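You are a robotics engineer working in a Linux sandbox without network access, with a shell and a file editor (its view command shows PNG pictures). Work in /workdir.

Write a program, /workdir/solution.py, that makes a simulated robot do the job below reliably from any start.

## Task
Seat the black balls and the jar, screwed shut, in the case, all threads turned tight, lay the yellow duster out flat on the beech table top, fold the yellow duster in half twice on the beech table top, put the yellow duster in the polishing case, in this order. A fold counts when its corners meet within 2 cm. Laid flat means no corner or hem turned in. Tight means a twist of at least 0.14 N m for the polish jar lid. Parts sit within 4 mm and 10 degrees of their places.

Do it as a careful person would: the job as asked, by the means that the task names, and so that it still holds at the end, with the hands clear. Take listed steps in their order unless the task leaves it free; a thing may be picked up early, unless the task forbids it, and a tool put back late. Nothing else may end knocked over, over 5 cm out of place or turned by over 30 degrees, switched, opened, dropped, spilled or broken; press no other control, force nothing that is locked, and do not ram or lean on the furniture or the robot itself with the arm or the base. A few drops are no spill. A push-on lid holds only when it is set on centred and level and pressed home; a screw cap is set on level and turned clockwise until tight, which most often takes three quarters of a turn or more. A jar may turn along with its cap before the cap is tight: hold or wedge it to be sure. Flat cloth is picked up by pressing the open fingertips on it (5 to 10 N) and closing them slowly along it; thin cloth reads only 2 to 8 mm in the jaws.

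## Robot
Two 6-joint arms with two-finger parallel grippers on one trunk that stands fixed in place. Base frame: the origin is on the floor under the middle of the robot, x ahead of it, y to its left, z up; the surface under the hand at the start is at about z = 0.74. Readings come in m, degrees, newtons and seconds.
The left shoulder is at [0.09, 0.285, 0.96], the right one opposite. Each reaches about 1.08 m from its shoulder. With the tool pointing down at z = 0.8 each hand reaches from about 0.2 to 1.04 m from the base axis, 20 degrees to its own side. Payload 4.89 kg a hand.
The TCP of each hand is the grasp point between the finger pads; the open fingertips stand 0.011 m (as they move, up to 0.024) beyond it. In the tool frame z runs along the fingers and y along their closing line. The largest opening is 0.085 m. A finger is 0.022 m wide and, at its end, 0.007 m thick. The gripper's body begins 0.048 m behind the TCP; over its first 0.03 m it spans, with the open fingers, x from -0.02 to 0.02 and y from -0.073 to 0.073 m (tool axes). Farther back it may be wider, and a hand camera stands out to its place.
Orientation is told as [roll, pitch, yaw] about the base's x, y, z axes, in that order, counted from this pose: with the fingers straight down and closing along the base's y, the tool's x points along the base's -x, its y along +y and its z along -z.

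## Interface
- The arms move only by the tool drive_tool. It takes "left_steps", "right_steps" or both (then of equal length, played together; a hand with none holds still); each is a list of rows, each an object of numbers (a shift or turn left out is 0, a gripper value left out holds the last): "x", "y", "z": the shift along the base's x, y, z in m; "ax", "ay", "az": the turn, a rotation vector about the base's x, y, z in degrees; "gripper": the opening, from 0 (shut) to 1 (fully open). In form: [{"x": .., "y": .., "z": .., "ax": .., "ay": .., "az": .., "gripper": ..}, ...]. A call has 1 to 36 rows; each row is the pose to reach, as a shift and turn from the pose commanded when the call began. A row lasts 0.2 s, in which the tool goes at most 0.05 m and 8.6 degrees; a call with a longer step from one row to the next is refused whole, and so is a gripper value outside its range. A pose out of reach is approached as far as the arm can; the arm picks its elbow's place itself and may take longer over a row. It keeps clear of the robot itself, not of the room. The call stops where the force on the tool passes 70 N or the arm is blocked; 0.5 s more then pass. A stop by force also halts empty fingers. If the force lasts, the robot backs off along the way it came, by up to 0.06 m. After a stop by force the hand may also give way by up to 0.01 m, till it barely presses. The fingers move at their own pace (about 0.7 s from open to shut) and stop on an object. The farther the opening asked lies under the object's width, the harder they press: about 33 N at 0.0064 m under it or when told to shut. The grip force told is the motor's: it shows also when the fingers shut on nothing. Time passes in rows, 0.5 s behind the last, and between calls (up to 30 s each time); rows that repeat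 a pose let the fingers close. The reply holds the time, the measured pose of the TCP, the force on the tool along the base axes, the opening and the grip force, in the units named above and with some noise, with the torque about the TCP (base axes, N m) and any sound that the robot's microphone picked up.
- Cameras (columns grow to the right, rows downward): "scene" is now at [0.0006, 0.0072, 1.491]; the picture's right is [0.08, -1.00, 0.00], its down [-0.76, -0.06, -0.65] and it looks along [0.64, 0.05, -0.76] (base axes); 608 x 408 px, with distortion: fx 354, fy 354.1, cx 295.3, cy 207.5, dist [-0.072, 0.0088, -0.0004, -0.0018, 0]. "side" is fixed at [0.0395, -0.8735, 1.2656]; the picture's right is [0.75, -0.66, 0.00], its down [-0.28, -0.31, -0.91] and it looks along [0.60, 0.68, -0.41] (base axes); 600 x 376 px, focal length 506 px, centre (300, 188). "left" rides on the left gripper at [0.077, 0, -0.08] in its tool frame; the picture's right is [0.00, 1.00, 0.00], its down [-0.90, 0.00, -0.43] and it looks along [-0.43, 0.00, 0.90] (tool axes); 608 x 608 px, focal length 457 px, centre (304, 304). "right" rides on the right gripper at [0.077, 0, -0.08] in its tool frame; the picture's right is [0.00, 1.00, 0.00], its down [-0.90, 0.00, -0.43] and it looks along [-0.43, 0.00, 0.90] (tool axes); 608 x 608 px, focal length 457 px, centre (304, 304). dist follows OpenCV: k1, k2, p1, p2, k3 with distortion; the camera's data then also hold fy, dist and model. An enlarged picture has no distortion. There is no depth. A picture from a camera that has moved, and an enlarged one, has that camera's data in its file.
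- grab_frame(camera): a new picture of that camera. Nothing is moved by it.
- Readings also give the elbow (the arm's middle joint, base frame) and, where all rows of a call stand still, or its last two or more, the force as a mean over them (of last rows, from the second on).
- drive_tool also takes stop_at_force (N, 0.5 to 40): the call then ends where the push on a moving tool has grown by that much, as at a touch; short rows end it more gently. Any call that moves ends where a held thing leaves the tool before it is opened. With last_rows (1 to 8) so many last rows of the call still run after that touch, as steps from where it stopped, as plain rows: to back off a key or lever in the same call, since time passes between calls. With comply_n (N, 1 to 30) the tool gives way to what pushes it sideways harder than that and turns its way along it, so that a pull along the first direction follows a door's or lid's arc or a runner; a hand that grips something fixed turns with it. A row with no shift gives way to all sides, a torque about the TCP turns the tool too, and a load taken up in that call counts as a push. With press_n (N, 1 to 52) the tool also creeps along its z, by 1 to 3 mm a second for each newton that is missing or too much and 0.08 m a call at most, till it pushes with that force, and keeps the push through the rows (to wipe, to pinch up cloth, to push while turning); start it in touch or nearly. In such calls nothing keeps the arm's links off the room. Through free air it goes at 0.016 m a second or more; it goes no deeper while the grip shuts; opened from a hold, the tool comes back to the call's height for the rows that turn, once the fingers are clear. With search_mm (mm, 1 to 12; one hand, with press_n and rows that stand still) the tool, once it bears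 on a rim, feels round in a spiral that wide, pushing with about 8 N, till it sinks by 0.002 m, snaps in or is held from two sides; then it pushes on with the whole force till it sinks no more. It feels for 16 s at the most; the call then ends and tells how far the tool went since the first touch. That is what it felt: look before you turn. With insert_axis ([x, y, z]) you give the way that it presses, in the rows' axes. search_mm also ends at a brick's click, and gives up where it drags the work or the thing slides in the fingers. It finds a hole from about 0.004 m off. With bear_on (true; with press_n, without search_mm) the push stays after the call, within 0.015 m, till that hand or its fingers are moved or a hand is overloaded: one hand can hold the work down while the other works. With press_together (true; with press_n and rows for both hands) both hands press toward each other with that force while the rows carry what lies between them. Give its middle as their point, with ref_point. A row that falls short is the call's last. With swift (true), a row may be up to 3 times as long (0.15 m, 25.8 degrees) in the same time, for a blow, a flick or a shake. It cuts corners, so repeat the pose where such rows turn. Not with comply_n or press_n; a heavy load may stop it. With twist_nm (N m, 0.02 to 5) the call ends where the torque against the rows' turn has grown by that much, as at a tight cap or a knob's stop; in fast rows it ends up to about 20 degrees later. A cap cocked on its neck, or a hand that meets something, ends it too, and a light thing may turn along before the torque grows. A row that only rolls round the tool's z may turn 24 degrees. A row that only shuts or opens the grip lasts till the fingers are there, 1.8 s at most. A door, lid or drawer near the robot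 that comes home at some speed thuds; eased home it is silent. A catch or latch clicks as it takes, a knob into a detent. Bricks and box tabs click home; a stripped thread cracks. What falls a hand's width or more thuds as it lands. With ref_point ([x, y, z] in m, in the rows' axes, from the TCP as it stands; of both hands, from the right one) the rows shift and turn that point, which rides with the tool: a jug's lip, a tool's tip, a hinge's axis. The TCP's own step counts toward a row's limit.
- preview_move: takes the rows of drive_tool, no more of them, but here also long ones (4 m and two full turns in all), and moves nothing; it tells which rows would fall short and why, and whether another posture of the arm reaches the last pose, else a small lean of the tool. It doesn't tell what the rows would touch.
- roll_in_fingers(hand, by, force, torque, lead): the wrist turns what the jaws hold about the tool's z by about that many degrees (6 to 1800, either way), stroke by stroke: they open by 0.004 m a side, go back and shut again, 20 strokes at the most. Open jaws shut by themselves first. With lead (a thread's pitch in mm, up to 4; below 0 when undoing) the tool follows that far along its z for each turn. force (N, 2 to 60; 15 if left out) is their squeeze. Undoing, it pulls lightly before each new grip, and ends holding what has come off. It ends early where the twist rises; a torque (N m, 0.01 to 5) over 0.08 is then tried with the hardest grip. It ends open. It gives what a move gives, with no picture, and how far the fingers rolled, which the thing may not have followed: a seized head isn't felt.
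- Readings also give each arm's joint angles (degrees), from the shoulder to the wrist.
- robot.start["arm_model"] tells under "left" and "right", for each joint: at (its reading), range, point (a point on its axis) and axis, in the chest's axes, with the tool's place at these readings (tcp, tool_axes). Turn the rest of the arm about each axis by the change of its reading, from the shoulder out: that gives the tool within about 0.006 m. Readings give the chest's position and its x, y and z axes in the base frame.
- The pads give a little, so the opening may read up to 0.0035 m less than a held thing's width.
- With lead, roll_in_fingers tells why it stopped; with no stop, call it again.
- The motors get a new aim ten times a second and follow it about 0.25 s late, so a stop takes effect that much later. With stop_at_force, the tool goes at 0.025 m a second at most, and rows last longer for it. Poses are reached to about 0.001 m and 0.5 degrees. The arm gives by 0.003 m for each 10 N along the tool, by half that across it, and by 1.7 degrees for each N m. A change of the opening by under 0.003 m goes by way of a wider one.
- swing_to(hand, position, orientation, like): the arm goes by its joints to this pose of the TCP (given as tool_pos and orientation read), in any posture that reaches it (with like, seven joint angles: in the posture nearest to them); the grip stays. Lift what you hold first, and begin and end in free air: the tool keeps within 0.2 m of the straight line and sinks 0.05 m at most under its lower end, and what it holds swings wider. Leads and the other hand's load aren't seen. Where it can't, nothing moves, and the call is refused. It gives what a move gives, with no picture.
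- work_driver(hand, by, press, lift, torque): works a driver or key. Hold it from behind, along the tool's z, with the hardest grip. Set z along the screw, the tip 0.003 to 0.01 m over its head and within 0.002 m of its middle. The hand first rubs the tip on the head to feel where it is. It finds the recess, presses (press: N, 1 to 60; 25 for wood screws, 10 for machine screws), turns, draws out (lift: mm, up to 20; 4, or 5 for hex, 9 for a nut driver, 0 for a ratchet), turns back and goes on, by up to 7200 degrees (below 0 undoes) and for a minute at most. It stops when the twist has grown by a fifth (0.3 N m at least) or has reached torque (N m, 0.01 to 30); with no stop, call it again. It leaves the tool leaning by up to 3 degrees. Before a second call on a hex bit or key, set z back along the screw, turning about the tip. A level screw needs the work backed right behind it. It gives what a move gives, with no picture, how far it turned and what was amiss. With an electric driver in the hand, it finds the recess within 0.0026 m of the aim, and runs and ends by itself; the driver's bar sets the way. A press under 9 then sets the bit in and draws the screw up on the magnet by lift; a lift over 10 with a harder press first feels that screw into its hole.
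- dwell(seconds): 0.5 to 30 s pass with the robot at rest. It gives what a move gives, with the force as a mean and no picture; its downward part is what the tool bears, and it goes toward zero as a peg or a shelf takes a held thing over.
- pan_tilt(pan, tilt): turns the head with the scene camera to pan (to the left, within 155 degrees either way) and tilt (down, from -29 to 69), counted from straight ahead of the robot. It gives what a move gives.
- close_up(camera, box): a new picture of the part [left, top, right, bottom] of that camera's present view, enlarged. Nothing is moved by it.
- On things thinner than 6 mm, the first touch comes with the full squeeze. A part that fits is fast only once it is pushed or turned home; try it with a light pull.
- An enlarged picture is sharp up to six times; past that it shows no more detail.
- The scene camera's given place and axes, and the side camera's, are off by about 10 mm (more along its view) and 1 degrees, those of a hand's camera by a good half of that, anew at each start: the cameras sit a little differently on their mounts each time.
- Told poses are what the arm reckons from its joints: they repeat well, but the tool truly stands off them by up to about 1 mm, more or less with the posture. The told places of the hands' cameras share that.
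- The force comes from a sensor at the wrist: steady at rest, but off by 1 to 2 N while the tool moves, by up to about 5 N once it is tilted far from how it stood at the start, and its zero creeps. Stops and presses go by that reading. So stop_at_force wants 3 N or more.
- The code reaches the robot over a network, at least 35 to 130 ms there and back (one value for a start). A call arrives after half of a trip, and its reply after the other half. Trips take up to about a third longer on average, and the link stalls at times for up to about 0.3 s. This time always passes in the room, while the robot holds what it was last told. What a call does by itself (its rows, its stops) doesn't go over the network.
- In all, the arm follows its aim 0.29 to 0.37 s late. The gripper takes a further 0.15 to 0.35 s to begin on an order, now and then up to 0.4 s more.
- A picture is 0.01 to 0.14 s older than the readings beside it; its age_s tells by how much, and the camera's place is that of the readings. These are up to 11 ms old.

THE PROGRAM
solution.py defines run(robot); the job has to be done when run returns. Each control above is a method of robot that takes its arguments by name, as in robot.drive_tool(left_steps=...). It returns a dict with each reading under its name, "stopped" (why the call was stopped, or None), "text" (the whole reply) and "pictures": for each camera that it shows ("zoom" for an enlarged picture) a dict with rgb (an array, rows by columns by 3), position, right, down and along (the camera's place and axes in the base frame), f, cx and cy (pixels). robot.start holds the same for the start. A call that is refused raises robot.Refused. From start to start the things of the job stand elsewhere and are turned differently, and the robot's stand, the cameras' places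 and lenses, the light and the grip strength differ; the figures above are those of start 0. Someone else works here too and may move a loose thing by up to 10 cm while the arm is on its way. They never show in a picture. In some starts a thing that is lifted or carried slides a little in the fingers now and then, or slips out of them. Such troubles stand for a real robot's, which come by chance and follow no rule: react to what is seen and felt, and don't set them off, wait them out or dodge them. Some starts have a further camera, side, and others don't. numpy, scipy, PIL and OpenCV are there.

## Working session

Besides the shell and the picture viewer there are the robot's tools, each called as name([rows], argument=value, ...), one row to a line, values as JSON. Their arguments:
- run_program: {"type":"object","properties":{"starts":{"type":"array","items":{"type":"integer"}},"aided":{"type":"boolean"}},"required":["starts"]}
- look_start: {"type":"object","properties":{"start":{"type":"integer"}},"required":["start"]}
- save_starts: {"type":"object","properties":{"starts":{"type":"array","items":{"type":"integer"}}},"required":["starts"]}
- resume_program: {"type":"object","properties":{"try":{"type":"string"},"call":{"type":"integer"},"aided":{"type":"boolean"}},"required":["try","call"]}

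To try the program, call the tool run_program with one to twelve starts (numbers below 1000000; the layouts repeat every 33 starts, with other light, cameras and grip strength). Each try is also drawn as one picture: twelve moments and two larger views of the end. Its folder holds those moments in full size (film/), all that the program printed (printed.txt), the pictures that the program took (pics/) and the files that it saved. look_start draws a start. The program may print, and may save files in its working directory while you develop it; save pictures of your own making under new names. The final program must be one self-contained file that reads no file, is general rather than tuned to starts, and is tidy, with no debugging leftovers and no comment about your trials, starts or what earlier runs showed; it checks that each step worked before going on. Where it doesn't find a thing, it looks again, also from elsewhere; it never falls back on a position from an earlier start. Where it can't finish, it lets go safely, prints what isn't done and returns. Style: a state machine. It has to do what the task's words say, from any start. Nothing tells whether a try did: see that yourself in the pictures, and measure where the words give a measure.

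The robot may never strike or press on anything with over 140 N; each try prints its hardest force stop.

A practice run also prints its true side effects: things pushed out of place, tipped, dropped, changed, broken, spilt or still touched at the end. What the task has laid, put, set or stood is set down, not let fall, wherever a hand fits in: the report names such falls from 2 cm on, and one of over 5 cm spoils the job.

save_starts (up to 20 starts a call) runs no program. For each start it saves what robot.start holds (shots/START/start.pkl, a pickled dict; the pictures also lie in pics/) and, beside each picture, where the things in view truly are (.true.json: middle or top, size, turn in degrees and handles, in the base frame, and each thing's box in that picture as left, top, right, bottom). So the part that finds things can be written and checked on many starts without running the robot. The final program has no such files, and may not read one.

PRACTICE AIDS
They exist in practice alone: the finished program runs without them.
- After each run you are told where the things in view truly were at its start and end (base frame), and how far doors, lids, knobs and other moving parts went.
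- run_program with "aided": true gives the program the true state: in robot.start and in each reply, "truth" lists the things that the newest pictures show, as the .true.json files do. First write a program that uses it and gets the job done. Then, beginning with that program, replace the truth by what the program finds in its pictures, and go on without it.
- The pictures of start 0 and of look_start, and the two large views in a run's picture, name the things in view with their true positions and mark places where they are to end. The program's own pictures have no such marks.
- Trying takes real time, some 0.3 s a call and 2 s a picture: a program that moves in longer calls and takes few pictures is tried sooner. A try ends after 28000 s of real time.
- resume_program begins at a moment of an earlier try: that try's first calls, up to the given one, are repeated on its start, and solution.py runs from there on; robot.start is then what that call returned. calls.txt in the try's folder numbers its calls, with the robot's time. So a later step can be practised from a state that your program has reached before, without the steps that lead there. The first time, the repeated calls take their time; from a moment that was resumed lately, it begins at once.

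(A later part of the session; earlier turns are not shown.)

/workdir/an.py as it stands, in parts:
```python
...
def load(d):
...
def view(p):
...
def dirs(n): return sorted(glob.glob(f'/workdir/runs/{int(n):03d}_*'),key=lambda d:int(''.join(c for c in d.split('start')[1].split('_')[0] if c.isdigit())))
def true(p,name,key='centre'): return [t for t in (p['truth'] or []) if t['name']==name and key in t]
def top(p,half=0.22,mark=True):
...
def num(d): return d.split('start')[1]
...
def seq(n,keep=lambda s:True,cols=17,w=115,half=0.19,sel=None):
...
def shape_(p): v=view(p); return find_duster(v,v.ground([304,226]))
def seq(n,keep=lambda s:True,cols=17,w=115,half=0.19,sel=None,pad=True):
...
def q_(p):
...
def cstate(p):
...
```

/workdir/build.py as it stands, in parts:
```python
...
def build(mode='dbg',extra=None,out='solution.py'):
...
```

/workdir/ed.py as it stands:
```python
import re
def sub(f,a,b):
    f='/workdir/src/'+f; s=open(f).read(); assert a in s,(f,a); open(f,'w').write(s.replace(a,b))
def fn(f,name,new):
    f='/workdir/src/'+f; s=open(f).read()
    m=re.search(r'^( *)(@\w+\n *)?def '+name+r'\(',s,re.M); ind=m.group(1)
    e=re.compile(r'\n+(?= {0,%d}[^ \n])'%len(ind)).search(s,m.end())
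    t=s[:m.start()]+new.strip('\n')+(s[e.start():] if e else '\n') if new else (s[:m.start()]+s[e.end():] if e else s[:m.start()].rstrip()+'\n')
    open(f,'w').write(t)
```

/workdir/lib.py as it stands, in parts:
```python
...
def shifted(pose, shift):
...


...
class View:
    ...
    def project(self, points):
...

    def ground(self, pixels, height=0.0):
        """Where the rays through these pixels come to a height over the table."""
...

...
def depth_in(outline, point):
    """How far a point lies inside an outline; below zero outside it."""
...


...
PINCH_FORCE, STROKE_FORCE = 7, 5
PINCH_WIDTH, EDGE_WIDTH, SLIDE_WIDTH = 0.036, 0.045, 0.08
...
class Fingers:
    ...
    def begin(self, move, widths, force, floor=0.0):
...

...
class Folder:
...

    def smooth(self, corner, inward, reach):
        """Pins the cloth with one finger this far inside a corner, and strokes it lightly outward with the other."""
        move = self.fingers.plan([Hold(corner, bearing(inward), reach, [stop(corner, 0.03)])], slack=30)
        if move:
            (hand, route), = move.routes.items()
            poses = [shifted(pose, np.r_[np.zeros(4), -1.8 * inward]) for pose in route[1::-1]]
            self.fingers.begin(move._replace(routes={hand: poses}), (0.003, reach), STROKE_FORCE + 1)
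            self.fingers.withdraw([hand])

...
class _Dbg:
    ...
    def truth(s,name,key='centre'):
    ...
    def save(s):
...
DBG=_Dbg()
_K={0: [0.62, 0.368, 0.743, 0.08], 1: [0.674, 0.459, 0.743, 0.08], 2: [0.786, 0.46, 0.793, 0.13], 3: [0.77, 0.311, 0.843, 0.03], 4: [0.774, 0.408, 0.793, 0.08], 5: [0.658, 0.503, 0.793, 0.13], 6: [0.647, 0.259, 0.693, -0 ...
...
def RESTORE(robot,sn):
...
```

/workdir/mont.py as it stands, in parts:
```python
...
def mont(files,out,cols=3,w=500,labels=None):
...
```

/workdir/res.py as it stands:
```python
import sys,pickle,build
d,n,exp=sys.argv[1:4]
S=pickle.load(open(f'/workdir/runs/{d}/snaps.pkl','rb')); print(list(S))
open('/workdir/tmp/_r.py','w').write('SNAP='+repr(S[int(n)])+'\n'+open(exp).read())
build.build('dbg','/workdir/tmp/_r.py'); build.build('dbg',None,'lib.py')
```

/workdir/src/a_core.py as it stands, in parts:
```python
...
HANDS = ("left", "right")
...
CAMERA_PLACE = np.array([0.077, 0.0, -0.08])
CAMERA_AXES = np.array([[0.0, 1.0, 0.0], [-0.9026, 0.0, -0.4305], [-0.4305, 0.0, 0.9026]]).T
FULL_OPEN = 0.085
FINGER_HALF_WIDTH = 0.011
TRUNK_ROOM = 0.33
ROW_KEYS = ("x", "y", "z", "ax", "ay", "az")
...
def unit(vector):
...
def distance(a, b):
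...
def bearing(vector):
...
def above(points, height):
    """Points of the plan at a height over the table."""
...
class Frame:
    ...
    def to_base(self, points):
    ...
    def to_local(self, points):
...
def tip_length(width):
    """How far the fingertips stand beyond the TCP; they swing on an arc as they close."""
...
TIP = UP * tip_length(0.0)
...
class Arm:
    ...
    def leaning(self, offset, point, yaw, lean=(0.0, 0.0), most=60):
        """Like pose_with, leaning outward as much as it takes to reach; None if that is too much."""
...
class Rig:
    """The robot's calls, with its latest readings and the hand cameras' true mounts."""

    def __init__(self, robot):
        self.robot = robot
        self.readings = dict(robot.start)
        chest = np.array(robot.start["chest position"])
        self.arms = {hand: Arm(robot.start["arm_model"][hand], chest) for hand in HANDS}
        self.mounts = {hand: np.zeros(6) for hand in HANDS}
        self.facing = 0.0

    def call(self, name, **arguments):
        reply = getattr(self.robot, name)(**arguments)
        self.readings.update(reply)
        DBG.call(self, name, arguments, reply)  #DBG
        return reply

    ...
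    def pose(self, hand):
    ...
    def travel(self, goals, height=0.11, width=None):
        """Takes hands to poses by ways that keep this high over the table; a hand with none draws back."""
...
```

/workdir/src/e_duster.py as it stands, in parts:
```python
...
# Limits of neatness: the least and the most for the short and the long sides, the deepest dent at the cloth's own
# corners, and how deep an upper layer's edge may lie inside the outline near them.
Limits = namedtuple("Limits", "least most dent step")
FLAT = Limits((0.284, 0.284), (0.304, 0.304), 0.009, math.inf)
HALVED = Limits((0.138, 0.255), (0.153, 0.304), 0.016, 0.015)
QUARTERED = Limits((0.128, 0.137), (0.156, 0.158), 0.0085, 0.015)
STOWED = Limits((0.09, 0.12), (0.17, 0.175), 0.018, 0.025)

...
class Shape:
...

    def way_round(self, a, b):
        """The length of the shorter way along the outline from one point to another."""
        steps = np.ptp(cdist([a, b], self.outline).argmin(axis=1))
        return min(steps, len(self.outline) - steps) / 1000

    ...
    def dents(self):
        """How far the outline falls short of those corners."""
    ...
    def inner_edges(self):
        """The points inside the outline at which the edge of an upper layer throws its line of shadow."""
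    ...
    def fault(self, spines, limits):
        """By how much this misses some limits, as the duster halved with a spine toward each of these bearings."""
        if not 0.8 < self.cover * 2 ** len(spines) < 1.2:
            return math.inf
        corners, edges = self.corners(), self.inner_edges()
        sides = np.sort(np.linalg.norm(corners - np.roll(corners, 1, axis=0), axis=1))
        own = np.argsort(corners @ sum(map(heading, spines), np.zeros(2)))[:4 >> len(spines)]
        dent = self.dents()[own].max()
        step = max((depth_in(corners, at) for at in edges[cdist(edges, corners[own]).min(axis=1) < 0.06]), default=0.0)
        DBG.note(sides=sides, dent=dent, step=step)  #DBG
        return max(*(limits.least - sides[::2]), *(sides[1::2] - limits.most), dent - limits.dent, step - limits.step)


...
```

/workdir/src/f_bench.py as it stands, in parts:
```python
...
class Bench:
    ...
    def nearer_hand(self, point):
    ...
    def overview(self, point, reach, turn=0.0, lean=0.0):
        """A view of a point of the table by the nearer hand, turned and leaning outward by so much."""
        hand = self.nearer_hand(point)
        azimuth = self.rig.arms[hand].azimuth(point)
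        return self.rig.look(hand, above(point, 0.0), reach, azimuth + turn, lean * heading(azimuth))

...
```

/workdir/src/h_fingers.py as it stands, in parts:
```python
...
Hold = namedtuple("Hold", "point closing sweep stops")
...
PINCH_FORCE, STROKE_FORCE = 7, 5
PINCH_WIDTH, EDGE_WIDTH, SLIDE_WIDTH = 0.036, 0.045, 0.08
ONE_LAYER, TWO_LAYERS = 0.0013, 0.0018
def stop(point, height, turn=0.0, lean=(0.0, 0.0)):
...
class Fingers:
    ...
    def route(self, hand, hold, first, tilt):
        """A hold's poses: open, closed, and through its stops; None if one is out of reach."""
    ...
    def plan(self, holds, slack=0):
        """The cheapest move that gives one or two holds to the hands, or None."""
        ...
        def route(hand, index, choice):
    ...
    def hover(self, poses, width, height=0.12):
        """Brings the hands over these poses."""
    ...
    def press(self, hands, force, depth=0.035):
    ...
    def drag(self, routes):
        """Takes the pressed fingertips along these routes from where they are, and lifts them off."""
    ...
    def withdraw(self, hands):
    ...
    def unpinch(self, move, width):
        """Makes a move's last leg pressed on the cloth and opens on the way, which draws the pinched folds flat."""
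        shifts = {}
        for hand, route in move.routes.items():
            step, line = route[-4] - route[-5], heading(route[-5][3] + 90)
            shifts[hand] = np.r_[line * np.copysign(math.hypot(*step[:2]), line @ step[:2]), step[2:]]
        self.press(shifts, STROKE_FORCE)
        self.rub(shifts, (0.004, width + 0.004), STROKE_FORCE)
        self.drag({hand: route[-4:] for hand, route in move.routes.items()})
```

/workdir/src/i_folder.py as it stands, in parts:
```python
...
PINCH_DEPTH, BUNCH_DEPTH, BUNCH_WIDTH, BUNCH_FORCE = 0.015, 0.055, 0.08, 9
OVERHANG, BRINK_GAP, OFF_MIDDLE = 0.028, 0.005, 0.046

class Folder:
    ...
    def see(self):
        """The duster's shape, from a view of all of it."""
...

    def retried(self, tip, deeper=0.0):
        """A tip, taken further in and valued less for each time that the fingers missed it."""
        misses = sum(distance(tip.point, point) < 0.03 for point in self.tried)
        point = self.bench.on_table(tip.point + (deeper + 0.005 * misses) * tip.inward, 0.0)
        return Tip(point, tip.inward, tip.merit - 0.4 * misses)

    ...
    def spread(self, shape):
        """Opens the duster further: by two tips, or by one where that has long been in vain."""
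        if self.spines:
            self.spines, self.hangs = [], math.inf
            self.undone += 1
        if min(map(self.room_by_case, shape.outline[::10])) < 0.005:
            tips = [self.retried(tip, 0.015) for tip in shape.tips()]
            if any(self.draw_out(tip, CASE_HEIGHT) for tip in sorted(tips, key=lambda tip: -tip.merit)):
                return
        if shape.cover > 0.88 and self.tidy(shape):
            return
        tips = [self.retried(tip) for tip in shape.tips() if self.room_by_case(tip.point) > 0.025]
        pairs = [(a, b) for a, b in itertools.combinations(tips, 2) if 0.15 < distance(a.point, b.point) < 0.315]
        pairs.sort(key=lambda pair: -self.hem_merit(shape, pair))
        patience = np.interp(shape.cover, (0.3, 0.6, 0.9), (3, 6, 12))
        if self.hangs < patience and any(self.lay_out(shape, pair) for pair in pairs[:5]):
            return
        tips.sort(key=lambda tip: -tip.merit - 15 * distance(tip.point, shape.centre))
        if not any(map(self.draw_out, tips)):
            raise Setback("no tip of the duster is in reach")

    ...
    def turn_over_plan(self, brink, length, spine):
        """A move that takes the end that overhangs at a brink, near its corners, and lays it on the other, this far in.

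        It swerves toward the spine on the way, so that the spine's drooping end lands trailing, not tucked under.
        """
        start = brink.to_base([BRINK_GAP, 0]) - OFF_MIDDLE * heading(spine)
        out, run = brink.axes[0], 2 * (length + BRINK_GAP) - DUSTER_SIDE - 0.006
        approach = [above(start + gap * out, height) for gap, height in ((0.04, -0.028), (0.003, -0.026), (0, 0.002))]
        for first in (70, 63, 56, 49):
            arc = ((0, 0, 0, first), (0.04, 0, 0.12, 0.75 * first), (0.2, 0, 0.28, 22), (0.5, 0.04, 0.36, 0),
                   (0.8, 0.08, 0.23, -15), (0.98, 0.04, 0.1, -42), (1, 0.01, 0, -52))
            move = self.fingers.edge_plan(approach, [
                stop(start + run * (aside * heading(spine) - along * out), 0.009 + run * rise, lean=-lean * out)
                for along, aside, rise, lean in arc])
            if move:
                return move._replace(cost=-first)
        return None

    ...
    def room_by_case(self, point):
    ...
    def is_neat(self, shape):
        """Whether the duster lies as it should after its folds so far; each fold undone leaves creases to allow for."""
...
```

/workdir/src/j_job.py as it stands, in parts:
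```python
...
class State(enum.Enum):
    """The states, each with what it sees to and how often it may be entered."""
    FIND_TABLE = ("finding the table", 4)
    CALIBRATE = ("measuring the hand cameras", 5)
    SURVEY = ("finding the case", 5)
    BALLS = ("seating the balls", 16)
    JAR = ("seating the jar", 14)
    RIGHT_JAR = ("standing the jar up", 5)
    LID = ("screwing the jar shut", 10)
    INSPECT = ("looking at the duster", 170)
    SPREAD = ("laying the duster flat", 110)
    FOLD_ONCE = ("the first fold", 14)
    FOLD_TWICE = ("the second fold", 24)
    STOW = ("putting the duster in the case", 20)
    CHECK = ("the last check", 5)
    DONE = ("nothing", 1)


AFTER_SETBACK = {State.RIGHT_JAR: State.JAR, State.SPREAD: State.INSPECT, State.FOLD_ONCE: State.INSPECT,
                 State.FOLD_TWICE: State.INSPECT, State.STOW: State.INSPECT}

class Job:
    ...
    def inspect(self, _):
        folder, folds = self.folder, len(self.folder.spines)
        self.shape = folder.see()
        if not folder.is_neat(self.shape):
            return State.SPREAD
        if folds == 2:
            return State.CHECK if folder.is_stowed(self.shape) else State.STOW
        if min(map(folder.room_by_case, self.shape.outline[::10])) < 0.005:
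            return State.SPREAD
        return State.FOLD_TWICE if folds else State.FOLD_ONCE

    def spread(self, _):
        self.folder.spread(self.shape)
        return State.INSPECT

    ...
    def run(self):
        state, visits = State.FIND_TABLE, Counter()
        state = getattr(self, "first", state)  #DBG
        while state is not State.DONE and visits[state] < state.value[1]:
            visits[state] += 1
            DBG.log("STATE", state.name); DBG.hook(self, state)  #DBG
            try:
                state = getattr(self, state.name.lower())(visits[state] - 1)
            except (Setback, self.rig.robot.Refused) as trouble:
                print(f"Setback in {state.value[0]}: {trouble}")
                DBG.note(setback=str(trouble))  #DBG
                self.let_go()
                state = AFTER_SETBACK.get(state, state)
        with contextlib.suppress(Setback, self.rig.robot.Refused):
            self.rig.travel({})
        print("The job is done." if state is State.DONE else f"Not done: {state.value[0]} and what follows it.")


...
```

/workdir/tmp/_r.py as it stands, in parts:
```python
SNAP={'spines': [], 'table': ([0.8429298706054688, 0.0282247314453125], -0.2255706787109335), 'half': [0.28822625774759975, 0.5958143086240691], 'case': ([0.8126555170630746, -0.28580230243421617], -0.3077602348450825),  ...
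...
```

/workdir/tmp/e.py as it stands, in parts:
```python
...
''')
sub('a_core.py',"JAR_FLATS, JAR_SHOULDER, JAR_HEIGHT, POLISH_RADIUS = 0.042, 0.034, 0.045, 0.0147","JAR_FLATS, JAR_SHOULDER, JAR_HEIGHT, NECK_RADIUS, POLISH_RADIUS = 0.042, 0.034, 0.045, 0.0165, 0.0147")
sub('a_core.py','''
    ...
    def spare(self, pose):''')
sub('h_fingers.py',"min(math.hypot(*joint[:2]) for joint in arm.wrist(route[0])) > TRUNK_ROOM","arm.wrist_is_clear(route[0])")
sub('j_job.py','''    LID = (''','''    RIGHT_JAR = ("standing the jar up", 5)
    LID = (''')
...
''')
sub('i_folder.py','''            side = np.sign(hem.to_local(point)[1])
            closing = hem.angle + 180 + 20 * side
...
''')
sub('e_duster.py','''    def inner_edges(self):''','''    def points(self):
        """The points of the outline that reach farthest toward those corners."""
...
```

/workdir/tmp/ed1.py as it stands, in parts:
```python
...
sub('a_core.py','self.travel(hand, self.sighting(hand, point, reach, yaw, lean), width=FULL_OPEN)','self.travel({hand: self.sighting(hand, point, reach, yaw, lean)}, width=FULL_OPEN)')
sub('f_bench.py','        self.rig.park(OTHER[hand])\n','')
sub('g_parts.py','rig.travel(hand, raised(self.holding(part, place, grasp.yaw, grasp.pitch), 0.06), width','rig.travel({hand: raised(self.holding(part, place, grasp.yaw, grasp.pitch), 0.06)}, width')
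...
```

View /workdir/tmp/m.png

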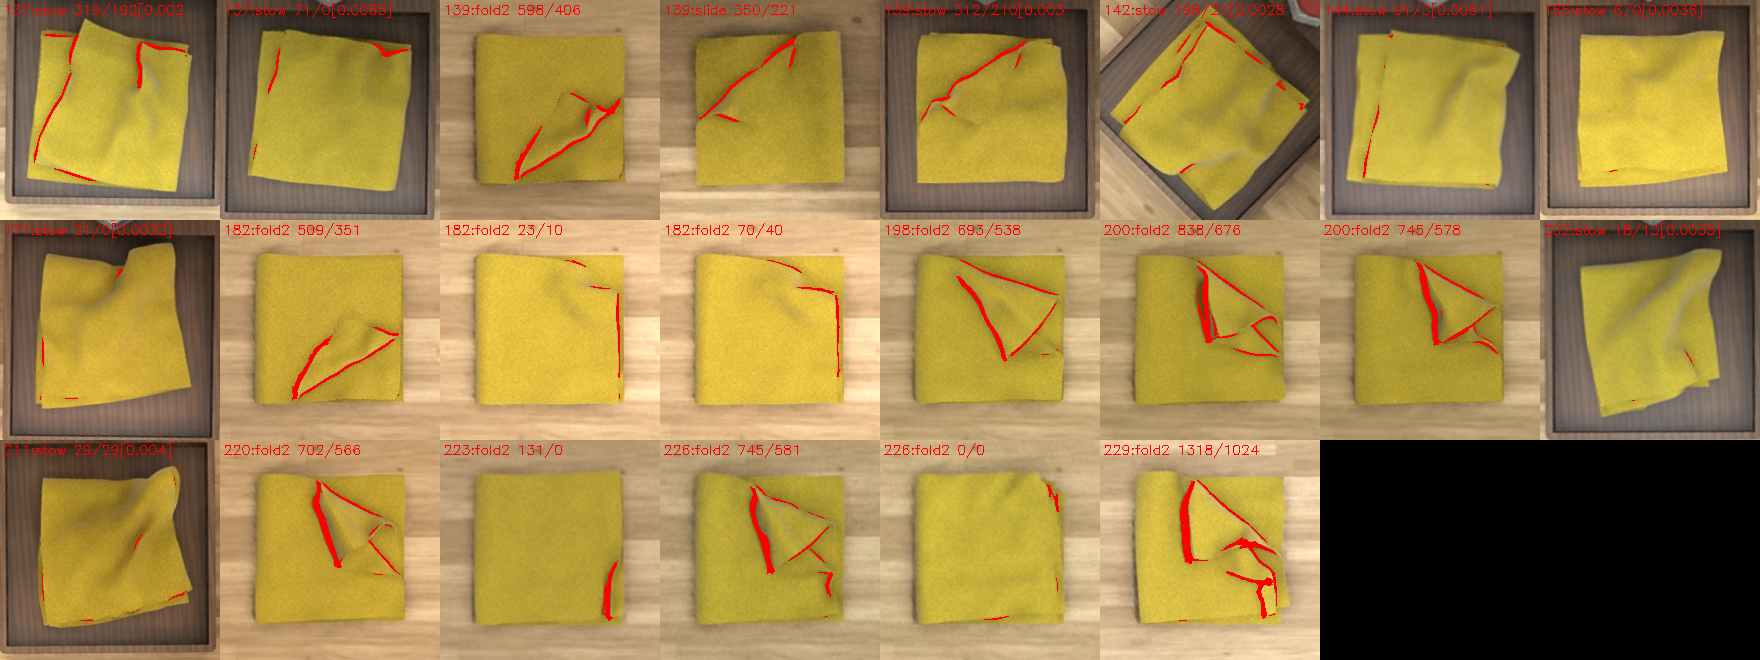

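```bash
cd /workdir && cat > tmp/x.py <<'E'
from an import *
P=load('runs/058_start208')[-5:]
for p in P: print(p['n'],p['pose'][:3].round(3),true(p,'yellow duster')[0]['top_z'])
mont([view(p).rgb[...,::-1].copy() for p in P[:4]],'tmp/m.png',4,450,[str(p['n']) for p in P])
for d in dirs(58):
    S=pickle.load(open(d+'/snaps.pkl','rb')); s=S[max(S)]; import lib; k=lib._K[int(num(d))%33]; print(num(d),np.round(np.array(s['table'][0])-k[2:],3),np.round(s['half'],3))
E
python3 - < tmp/x.py
```

```text
286 [ 0.422 -0.556  0.824] 0.829
288 [ 0.42  -0.734  0.779] 0.784
296 [ 0.433 -0.703  1.164] 1.173
299 [ 0.508 -0.849  1.165] 1.174
302 [ 0.556 -0.961  1.165] 1.173
198 [-0.001  0.   ] [0.289 0.595]
200 [0.001 0.   ] [0.289 0.593]
202 [ 0.001 -0.   ] [0.289 0.595]
205 [-0.001 -0.002] [0.289 0.595]
208 [-0.002 -0.   ] [0.288 0.596]
211 [0.001 0.   ] [0.289 0.595]
214 [ 0.001 -0.002] [0.291 0.595]
217 [-0.001 -0.004] [0.289 0.597]
220 [0.001 0.002] [0.289 0.593]
223 [0.001 0.002] [0.289 0.597]
226 [-0.001  0.   ] [0.289 0.597]
229 [-0.001  0.002] [0.289 0.595]
```

View /workdir/tmp/m.png

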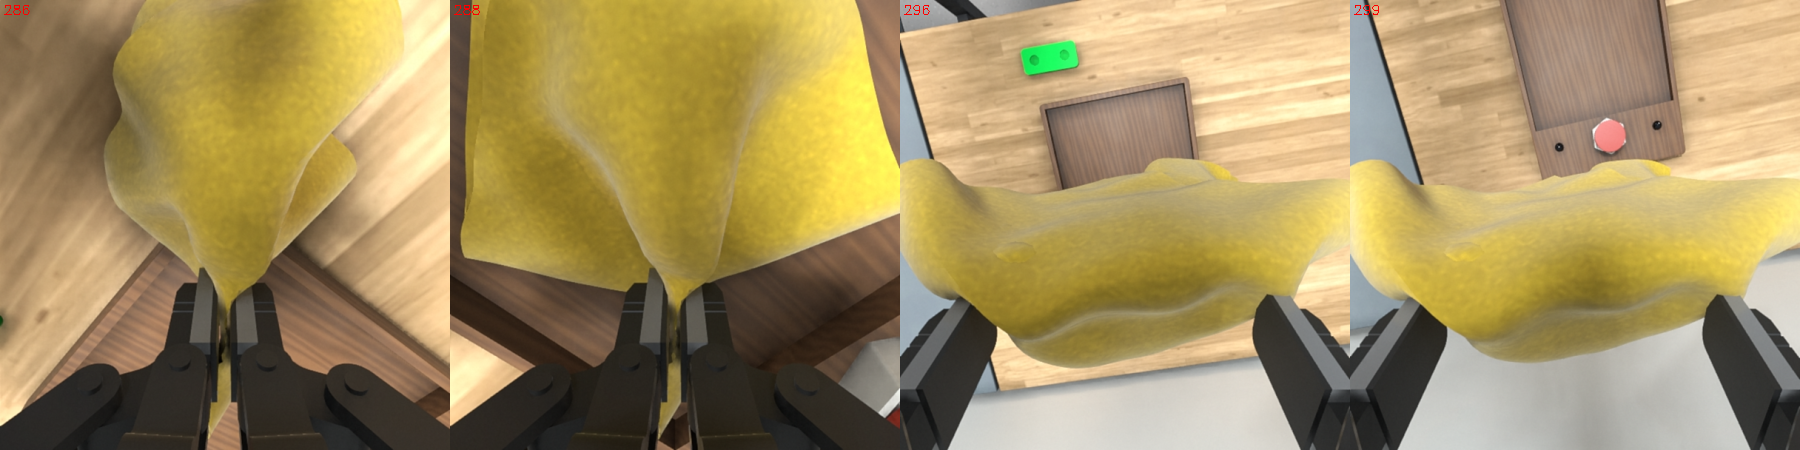

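```bash
cd /workdir && python3 - <<'E'
from ed import *
sub('a_core.py','TRUNK_ROOM = 0.33','TRUNK_ROOM, WALL_ROOM = 0.33, 0.16')
sub('a_core.py','''        self.facing = 0.0

''','''        self.facing = 0.0
        self.knocks = 0

''')
sub('a_core.py','''        self.readings.update(reply)
''','''        self.readings.update(reply)
        self.knocks += "passed its limit" in (reply.get("stopped") or "")
''')
sub('a_core.py','''with its latest readings and the hand cameras' true mounts."""''','''with its latest readings, the hand cameras' true mounts and a count of hard stops."""''')
sub('f_bench.py','''        hand = self.nearer_hand(point)
        azimuth''','''        point = self.table.to_base(np.clip(self.table.to_local(point), -self.half, self.half - (WALL_ROOM, 0)))
        hand = self.nearer_hand(point)
        azimuth''')
sub('e_duster.py','''# corners, and how deep an upper layer's edge may lie inside the outline near them.
Limits = namedtuple("Limits", "least most dent step")
FLAT = Limits((0.284, 0.284), (0.304, 0.304), 0.009, math.inf)
HALVED = Limits((0.138, 0.255), (0.153, 0.304), 0.016, 0.015)
QUARTERED = Limits((0.128, 0.137), (0.156, 0.158), 0.0085, 0.015)
STOWED = Limits((0.09, 0.12), (0.17, 0.175), 0.018, 0.025)''','''# corners, and how deep an upper layer's edge may lie inside the outline, within some reach of those corners.
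Limits = namedtuple("Limits", "least most dent step reach")
FLAT = Limits((0.284, 0.284), (0.304, 0.304), 0.009, math.inf, 0.0)
HALVED = Limits((0.138, 0.255), (0.153, 0.304), 0.016, 0.015, 0.06)
QUARTERED = Limits((0.128, 0.137), (0.156, 0.158), 0.0085, 0.015, 0.16)
STOWED = Limits((0.09, 0.12), (0.17, 0.175), 0.018, 0.025, 0.06)''')
sub('e_duster.py','''        dent = self.dents()[own].max()
        step = max((depth_in(corners, at) for at in edges[cdist(edges, corners[own]).min(axis=1) < 0.06]), default=0.0)
''','''        near = edges[cdist(edges, corners[own]).min(axis=1) < limits.reach]
        dent, step = self.dents()[own].max(), max((depth_in(corners, point) for point in near), default=0.0)
''')
sub('e_duster.py','''    def way_round(self''','''    def meets_fingers(self):
        """Whether the outline reaches an open fingertip of the hand whose camera shows it."""
        view = self.plan.view
        tips = np.array([(0, side * FULL_OPEN / 2, tip_length(FULL_OPEN)) for side in (1, -1)])
        pixels = view.project(view.position + (tips - CAMERA_PLACE) @ CAMERA_AXES @ view.axes.T)
        return any(depth_in(self.outline, point) > -0.04 for point in view.ground(pixels))

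    def way_round(self''')
sub('h_fingers.py','0.036, 0.045, 0.08','0.036, 0.057, 0.08')
sub('h_fingers.py','''        self.drag({hand: route[-4:] for hand, route in move.routes.items()})''','''        if any(shift.any() for shift in shifts.values()):
            self.drag({hand: route[-4:] for hand, route in move.routes.items()})
        else:
            self.withdraw(shifts)''')
sub('h_fingers.py','any(shift.any() for shift in shifts.values())','max(map(np.linalg.norm, shifts.values())) > 0.001')
sub('i_folder.py','((0.04, -0.028), (0.003, -0.026), (0, 0.002))','((0.04, -0.037), (0, -0.035), (0, 0.002))')
sub('i_folder.py','''    def retried(self''','''    def sweep(self, shape):
        """Sweeps a corner that lies turned back on top of the folded duster outward; tells whether it did."""
        corners = shape.corners()
        flap = [point for point in shape.inner_edges() if depth_in(corners, point) > QUARTERED.step]
        if len(flap) < 200 or self.strokes >= 2:
            return False
        corner = corners[cdist(corners, flap).mean(axis=1).argmin()]
        out, height = unit(corner - shape.centre), SWEEP_HEIGHT - 0.003 * self.strokes
        start = shape.centre - 0.02 * out
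        stops = [stop(start, 0.04), stop(start, height), stop(corner, height), stop(corner + 0.015 * out, 0.04)]
        move = self.fingers.plan([Hold(start, bearing(out) + 90, 0.0, stops)], slack=90)
        if move:
            DBG.note(op="sweep", picks=[start, corner])  #DBG
            self.strokes += 1
            (hand, route), = move.routes.items()
            self.fingers.hover({hand: route[2]}, 0.01)
            self.rig.move(hand, *route[2:], pace=0.015)
        return bool(move)

    def free(self, shape):
        """Lays down the duster that has caught on a hand, pins it with the other and draws the first one off."""
        rig, site = self.rig, self.site
        caught, helper = sorted(HANDS, key=lambda hand: distance(rig.pose(hand)[:3], shape.plan.view.position))

        def station(hand, aside, height):
            way = site.axes[1] * (1 if hand == "left" else -1)
            return rig.arms[hand].leaning(TIP, above(site.origin + aside * way, height), site.angle, -25 * way)

        self.place, self.spines = site.origin, []
        rig.travel({caught: station(caught, -0.08, 0.33)}, 0.33)
        rig.move(caught, station(caught, -0.08, 0.14))
        rig.move(caught, station(caught, 0.06, 0.04), pace=0.02, width=0.02)
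        rig.move(helper, station(helper, 0.15, 0.15), station(helper, 0.05, 0.025), width=0.004)
        self.fingers.press([helper], BUNCH_FORCE)
        rig.move(caught, station(caught, 0.22, 0.2), pace=0.015)
        self.fingers.withdraw([helper])

    def retried(self''')
sub('i_folder.py','OVERHANG, BRINK_GAP, OFF_MIDDLE = 0.028, 0.005, 0.046','OVERHANG, BRINK_GAP, OFF_MIDDLE, SWEEP_HEIGHT = 0.028, 0.005, 0.046, 0.01')
sub('i_folder.py','''        if self.spines:
            self.spines, self.hangs''','''        if len(self.spines) == 2 and self.room_by_case(shape.centre) > 0.1 and self.sweep(shape):
            return
        if self.spines:
            self.spines, self.hangs''')
sub('j_job.py','''    SPREAD = (''','''    FREE = ("freeing the duster from the fingers", 4)
    SPREAD = (''')
sub('j_job.py','''AFTER_SETBACK = {State.RIGHT_JAR: State.JAR, State.SPREAD: State.INSPECT, State.FOLD_ONCE: State.INSPECT,
                 State.FOLD_TWICE: State.INSPECT, State.STOW: State.INSPECT}''','''AFTER_SETBACK = {State.RIGHT_JAR: State.JAR, State.FREE: State.INSPECT, State.SPREAD: State.INSPECT,
                 State.FOLD_ONCE: State.INSPECT, State.FOLD_TWICE: State.INSPECT, State.STOW: State.INSPECT}
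MOST_KNOCKS = 3''')
sub('j_job.py','''        if not folder.is_neat(self.shape):''','''        if self.shape.meets_fingers():
            return State.FREE
        if not folder.is_neat(self.shape):''')
sub('j_job.py','''    def spread(self, _):''','''    def free(self, _):
        self.folder.free(self.shape)
        return State.INSPECT

    def spread(self, _):''')
sub('j_job.py','visits[state] < state.value[1]:','visits[state] < state.value[1] and self.rig.knocks < MOST_KNOCKS:')
E
cat > exp/e32.py <<'E'
def run(robot):
    global SWEEP_HEIGHT
    rig,b,f=RESTORE(robot,SNAP); SWEEP_HEIGHT=H
    try:
        for i in range(3):
            s=f.see(); K=np.array(DBG.truth('yellow duster')[0]['own_corners']); print(f.is_neat(s),round(1000*cdist(K,K).max()),DBG.seen['sides'],DBG.seen['step'])
            if not f.sweep(s): break
    finally: DBG.save()
H=.010
E
python3 res.py 058_start220 319 exp/e32.py | tail -c 200
cat > tmp/x.py <<'E'
from an import *
for d in dirs(58):
    P=[p for p in load(d) if p['tag']=='duster']; print(num(d),[p['n'] for p in P if shape_(p).meets_fingers()],end=' ')
E
python3 - < tmp/x.py
```

```text
[153, 173, 193, 202, 222, 232, 242, 252, 262, 272, 292, 307, 319, 335, 358, 378, 387, 407, 424, 434, 453, 463, 482, 497, 509, 522, 543]
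198 [] 200 [] 202 [] 205 [] 208 [302] 211 [] 214 [] 217 [] 220 [] 223 [] 226 [] 229 [] 
```

resume_program(try="058_start220", call=319, aided=true)

```text
start 220: the program ran to its end; ended at 688 s after 9 calls; force stops 0; side effects: none; picture: runs/059_start220/film.png
truly, at the start (base frame, m): polish jar middle [0.545, 0.034, 0.763], turned 63.0 degrees; black ball middle [0.551, -0.096, 0.746], turned 131.0 degrees; black ball middle [0.577, -0.43, 0.746], turned 176.0 degrees; polish jar lid middle [0.642, -0.042, 0.746], turned -125.0 degrees; yellow duster middle [0.745, 0.397, 0.762], its own corners [[0.74, 0.398, 0.741], [0.778, 0.299, 0.742], [0.693, 0.392, 0.746], [0.718, 0.502, 0.741]], 22% lying open; beech table top top [0.793, 0.08, 0.74], turned 90.0 degrees; polishing case top [0.729, -0.235, 0.745], turned -90.0 degrees; ball rest middle [0.567, -0.318, 0.744], turned 0.0 degrees; polishing case middle [0.763, -0.235, 0.75], turned -90.0 degrees
truly, at the end (base frame, m): polish jar middle [0.855, -0.235, 0.767], turned 28.0 degrees; polish jar lid middle [0.855, -0.235, 0.788], turned 149.0 degrees; yellow duster middle [0.711, 0.453, 0.745], its own corners [[0.676, 0.35, 0.745], [0.64, 0.395, 0.741], [0.622, 0.408, 0.741], [0.621, 0.411, 0.741]], 28% lying open; beech table top top [0.793, 0.08, 0.74], turned 90.0 degrees; polishing case top [0.729, -0.235, 0.745], turned -90.0 degrees; light switch rocker middle [1.084, 0.55, 1.143], turned to 7.0 degrees (shut -7.0, open 7.0); ball rest middle [0.567, -0.318, 0.744], turned 0.0 degrees
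truly, parts that move: light switch rocker turns from -7 (shut) to 7 (open) degrees: 7 at the start, 7 to 7 on the way, 7 at the end
False 11 [0.14350651 0.1459526  0.14960492 0.14982141] 0.07309142495854395
False 82 [0.15352079 0.15430321 0.15748457 0.17001992] 0.02031511301523328
```

```bash
cd /workdir; python3 -c "
from an import *
seq(59,cols=3,w=300,half=.12)"
```

```text
(no output)
```

View /workdir/tmp/m.png

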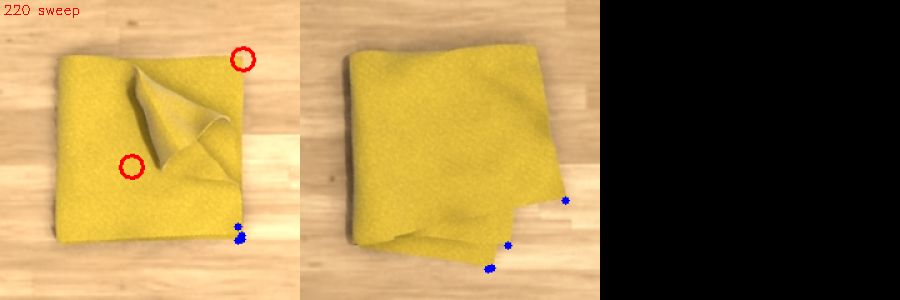

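```bash
cd /workdir && grep -h 'TRUE seen' runs/059_start220/log.txt | cut -c100-; for s in 198:445 200:342 200:511 226:351 202:323 205:365 217:303; do grep -h "^#${s#*:} .*TRUE seen" runs/058_start${s%:*}/log.txt | grep -o 'top.*'; done; cat > exp/e32.py <<'E'
def sw1(f,shape):
    corners = shape.corners()
    flap = [point for point in shape.inner_edges() if depth_in(corners, point) > QUARTERED.step]
    if len(flap) < 200: return False
    corner = corners[cdist(corners, flap).mean(axis=1).argmin()]
    out=unit(corner-shape.centre); inward=-out; reach=.08; c=shape.centre+out*.055
    if V==1:
        move = f.fingers.plan([Hold(c, bearing(inward), reach, [stop(c, 0.03)])], slack=15)
        (hand, route), = move.routes.items()
        poses = [shifted(pose, np.r_[np.zeros(4), -LEAN * inward]) for pose in route[1::-1]]
        f.fingers.begin(move._replace(routes={hand: poses}), (0.003, reach), STROKE_FORCE + 1)
        DBG.pic(hand,'laid')
        f.fingers.withdraw([hand])
    else:
        start = shape.centre - 0.02 * out
        stops = [stop(start, 0.04), stop(start, H), stop(shape.centre+.025*out, H), stop(shape.centre+.075*out, 0.04), stop(corner, 0.06)]
        move = f.fingers.plan([Hold(start, bearing(out) + 90, 0.0, stops)], slack=90)
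        (hand, route), = move.routes.items()
        f.fingers.hover({hand: route[2]}, 0.01)
        f.rig.move(hand, *route[2:], pace=0.015)
    return True
def run(robot):
    rig,b,f=RESTORE(robot,SNAP)
    try:
        for i in range(2):
            s=f.see(); K=np.array(DBG.truth('yellow duster')[0]['own_corners']); print(f.is_neat(s),round(1000*cdist(K,K).max()),DBG.seen['sides'],DBG.seen['step'])
            if i or not sw1(f,s): break
    finally: DBG.save()
V=1;LEAN=8;H=.017
E
python3 res.py 058_start220 319 exp/e32.py >/dev/null
```

```text
11, 0.741]] open 0.2700 top 0.7830 {}
11, 0.741]] open 0.2800 top 0.7640 {}
top 0.7700 {}
top 0.7800 {}
top 0.7750 {}
top 0.7790 {}
top 0.7540 {}
top 0.7530 {}
top 0.7530 {}
```

resume_program(try="058_start220", call=319, aided=true)

```text
start 220: the program ran to its end; ended at 693 s after 15 calls; force stops 0; side effects: none; picture: runs/060_start220/film.png
truly, at the start (base frame, m): polish jar middle [0.545, 0.034, 0.763], turned 63.0 degrees; black ball middle [0.551, -0.096, 0.746], turned 131.0 degrees; black ball middle [0.577, -0.43, 0.746], turned 176.0 degrees; polish jar lid middle [0.642, -0.042, 0.746], turned -125.0 degrees; yellow duster middle [0.745, 0.397, 0.762], its own corners [[0.74, 0.398, 0.741], [0.778, 0.299, 0.742], [0.693, 0.392, 0.746], [0.718, 0.502, 0.741]], 22% lying open; beech table top top [0.793, 0.08, 0.74], turned 90.0 degrees; polishing case top [0.729, -0.235, 0.745], turned -90.0 degrees; ball rest middle [0.567, -0.318, 0.744], turned 0.0 degrees; polishing case middle [0.763, -0.235, 0.75], turned -90.0 degrees
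truly, at the end (base frame, m): polish jar middle [0.855, -0.235, 0.767], turned 28.0 degrees; polish jar lid middle [0.855, -0.235, 0.788], turned 149.0 degrees; yellow duster middle [0.689, 0.483, 0.743], its own corners [[0.623, 0.411, 0.748], [0.628, 0.414, 0.743], [0.618, 0.411, 0.741], [0.617, 0.413, 0.741]], 27% lying open; beech table top top [0.793, 0.08, 0.74], turned 90.0 degrees; polishing case top [0.729, -0.235, 0.745], turned -90.0 degrees; light switch rocker middle [1.084, 0.55, 1.143], turned to 7.0 degrees (shut -7.0, open 7.0); ball rest middle [0.567, -0.318, 0.744], turned 0.0 degrees
truly, parts that move: light switch rocker turns from -7 (shut) to 7 (open) degrees: 7 at the start, 7 to 7 on the way, 7 at the end
False 11 [0.14348229 0.14592182 0.14952704 0.14980898] 0.07307456551930855
True 11 [0.14636758 0.14775093 0.1479028  0.15129613] 0.009265707027993305
```

```bash
cd /workdir && sed -i 's/^V=1;/V=2;/' solution.py
```

```text
(no output)
```

resume_program(try="058_start220", call=319, aided=true)

```text
start 220: the program ran to its end; ended at 686 s after 9 calls; force stops 0; side effects: none; picture: runs/061_start220/film.png
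truly, at the start (base frame, m): polish jar middle [0.545, 0.034, 0.763], turned 63.0 degrees; black ball middle [0.551, -0.096, 0.746], turned 131.0 degrees; black ball middle [0.577, -0.43, 0.746], turned 176.0 degrees; polish jar lid middle [0.642, -0.042, 0.746], turned -125.0 degrees; yellow duster middle [0.745, 0.397, 0.762], its own corners [[0.74, 0.398, 0.741], [0.778, 0.299, 0.742], [0.693, 0.392, 0.746], [0.718, 0.502, 0.741]], 22% lying open; beech table top top [0.793, 0.08, 0.74], turned 90.0 degrees; polishing case top [0.729, -0.235, 0.745], turned -90.0 degrees; ball rest middle [0.567, -0.318, 0.744], turned 0.0 degrees; polishing case middle [0.763, -0.235, 0.75], turned -90.0 degrees
truly, at the end (base frame, m): polish jar middle [0.855, -0.235, 0.767], turned 28.0 degrees; polish jar lid middle [0.855, -0.235, 0.788], turned 149.0 degrees; yellow duster middle [0.691, 0.481, 0.743], its own corners [[0.625, 0.409, 0.747], [0.63, 0.411, 0.743], [0.62, 0.408, 0.741], [0.619, 0.411, 0.741]], 27% lying open; beech table top top [0.793, 0.08, 0.74], turned 90.0 degrees; polishing case top [0.729, -0.235, 0.745], turned -90.0 degrees; ball rest middle [0.567, -0.318, 0.744], turned 0.0 degrees; light switch rocker middle [1.084, 0.55, 1.143], turned to 7.0 degrees (shut -7.0, open 7.0)
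truly, parts that move: light switch rocker turns from -7 (shut) to 7 (open) degrees: 7 at the start, 7 to 7 on the way, 7 at the end
False 11 [0.14355664 0.14597159 0.14942533 0.14986131] 0.07307853425972403
True 11 [0.14582628 0.14958241 0.1498933  0.15120242] 0.006737786728539559
```

```bash
cd /workdir; cat > tmp/h2.py <<'E'
from an import *
ims=[];lab=[]
for n in map(int,os.environ['N'].split()):
    for p in load(dirs(n)[0])[1:]:
        ims.append(top(p,.12) if p['tag']=='duster' else view(p).rgb[...,::-1].copy()); lab.append(str(n))
mont(ims,'tmp/m.png',min(len(ims),6),260,lab)
E
N="60 61" python3 - < tmp/h2.py
```

```text
(no output)
```

View /workdir/tmp/m.png

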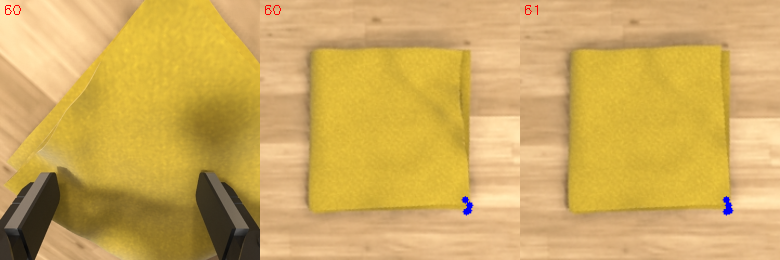

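```bash
cd /workdir && python3 - <<'E'
from ed import *
fn('i_folder.py','sweep','''    def sweep(self, shape):
        """Sweeps a corner that lies turned back on top of the folded duster outward; tells whether it did."""
        corners = shape.corners()
        flap = [point for point in shape.inner_edges() if depth_in(corners, point) > QUARTERED.step]
        if len(flap) < 200 or self.strokes >= 2:
            return False
        inward = unit(shape.centre - corners[cdist(corners, flap).mean(axis=1).argmin()])
        DBG.note(op="sweep")  #DBG
        self.strokes += 1
        self.smooth(shape.centre - (0.067 - 0.012 * self.strokes) * inward, inward, SLIDE_WIDTH, lean=8)
        return True
''')
sub('i_folder.py','OVERHANG, BRINK_GAP, OFF_MIDDLE, SWEEP_HEIGHT = 0.028, 0.005, 0.046, 0.01','OVERHANG, BRINK_GAP, OFF_MIDDLE = 0.028, 0.005, 0.046')
sub('i_folder.py','def smooth(self, corner, inward, reach):','def smooth(self, corner, inward, reach, lean=1.8):')
sub('i_folder.py','-1.8 * inward]','-lean * inward]')
E
python3 -c "import build; build.build('dbg',None,'lib.py')"
cat > tmp/h3.py <<'E'
from an import *
N=int(os.environ.get('N',58))
ims=[];lab=[]
for d in dirs(N):
    A=load(d)
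    for i,p in enumerate(A):
        if p.get('op')=='fold1':
            t=true(p,'yellow duster')[0]; c=cstate(p)
            print(num(d),p['n'],q_(p),t['lies_open'],t['top_z'],[x[:3] for x in c],np.round(p['sides']*1000))
            if max(x[0] for x in c)>=9 or max(x[1] for x in c)>=8: ims+=[top(p,.17)]; lab+=['%s #%d'%(num(d),p['n'])]
mont(ims,'tmp/m.png',5,340,lab)
E
python3 - < tmp/h3.py
```

```text
198 399 289 0.98 0.754 [(8, 0, 2), (6, 1, 2), (4, 4, 5), (0, 0, 3)] [288. 289. 292. 294.]
200 294 289 0.98 0.749 [(7, 8, 7), (11, 1, 4), (7, 0, 1), (3, 0, 2)] [289. 290. 293. 293.]
200 464 290 0.99 0.747 [(4, 0, 4), (3, 0, 3), (2, 2, 3), (6, 2, 3)] [291. 293. 295. 295.]
202 276 287 0.98 0.75 [(7, 8, 8), (4, 0, 5), (2, 0, 1), (2, 0, 1)] [289. 291. 292. 296.]
205 319 289 0.97 0.749 [(4, 0, -1), (3, 8, 1), (4, 1, 4), (2, 0, 5)] [287. 290. 294. 296.]
208 222 286 1.0 0.75 [(3, 0, 4), (6, 9, 3), (1, 1, 2), (3, 0, 5)] [291. 291. 296. 297.]
211 296 277 0.97 0.75 [(2, 0, 3), (2, 0, 2), (6, 0, 4), (14, 0, 7)] [290. 290. 291. 292.]
214 203 286 0.98 0.75 [(1, 0, 3), (3, 1, 3), (3, 0, 4), (9, 4, 5)] [290. 292. 293. 295.]
217 257 289 0.99 0.748 [(4, 0, 7), (3, 0, 5), (4, 0, -1), (3, 0, 4)] [291. 293. 294. 296.]
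220 272 280 0.96 0.748 [(13, 3, -2), (11, 1, 7), (2, 0, 5), (4, 0, 4)] [284. 286. 288. 293.]
220 463 287 0.99 0.748 [(3, 0, 5), (2, 2, 1), (2, 0, 3), (7, 0, 6)] [289. 290. 290. 297.]
223 397 286 0.99 0.75 [(2, 2, -2), (7, 9, 6), (4, 2, 5), (2, 1, 0)] [291. 292. 292. 297.]
226 310 288 0.99 0.748 [(4, 2, 7), (1, 0, 3), (2, 0, 4), (6, 6, 5)] [289. 291. 293. 297.]
226 482 290 0.99 0.751 [(4, 0, 1), (1, 3, 2), (6, 10, 7), (2, 0, 1)] [288. 289. 291. 294.]
229 275 284 0.97 0.754 [(3, 0, 0), (7, 11, 5), (2, 0, 3), (1, 0, 2)] [289. 291. 292. 294.]
```

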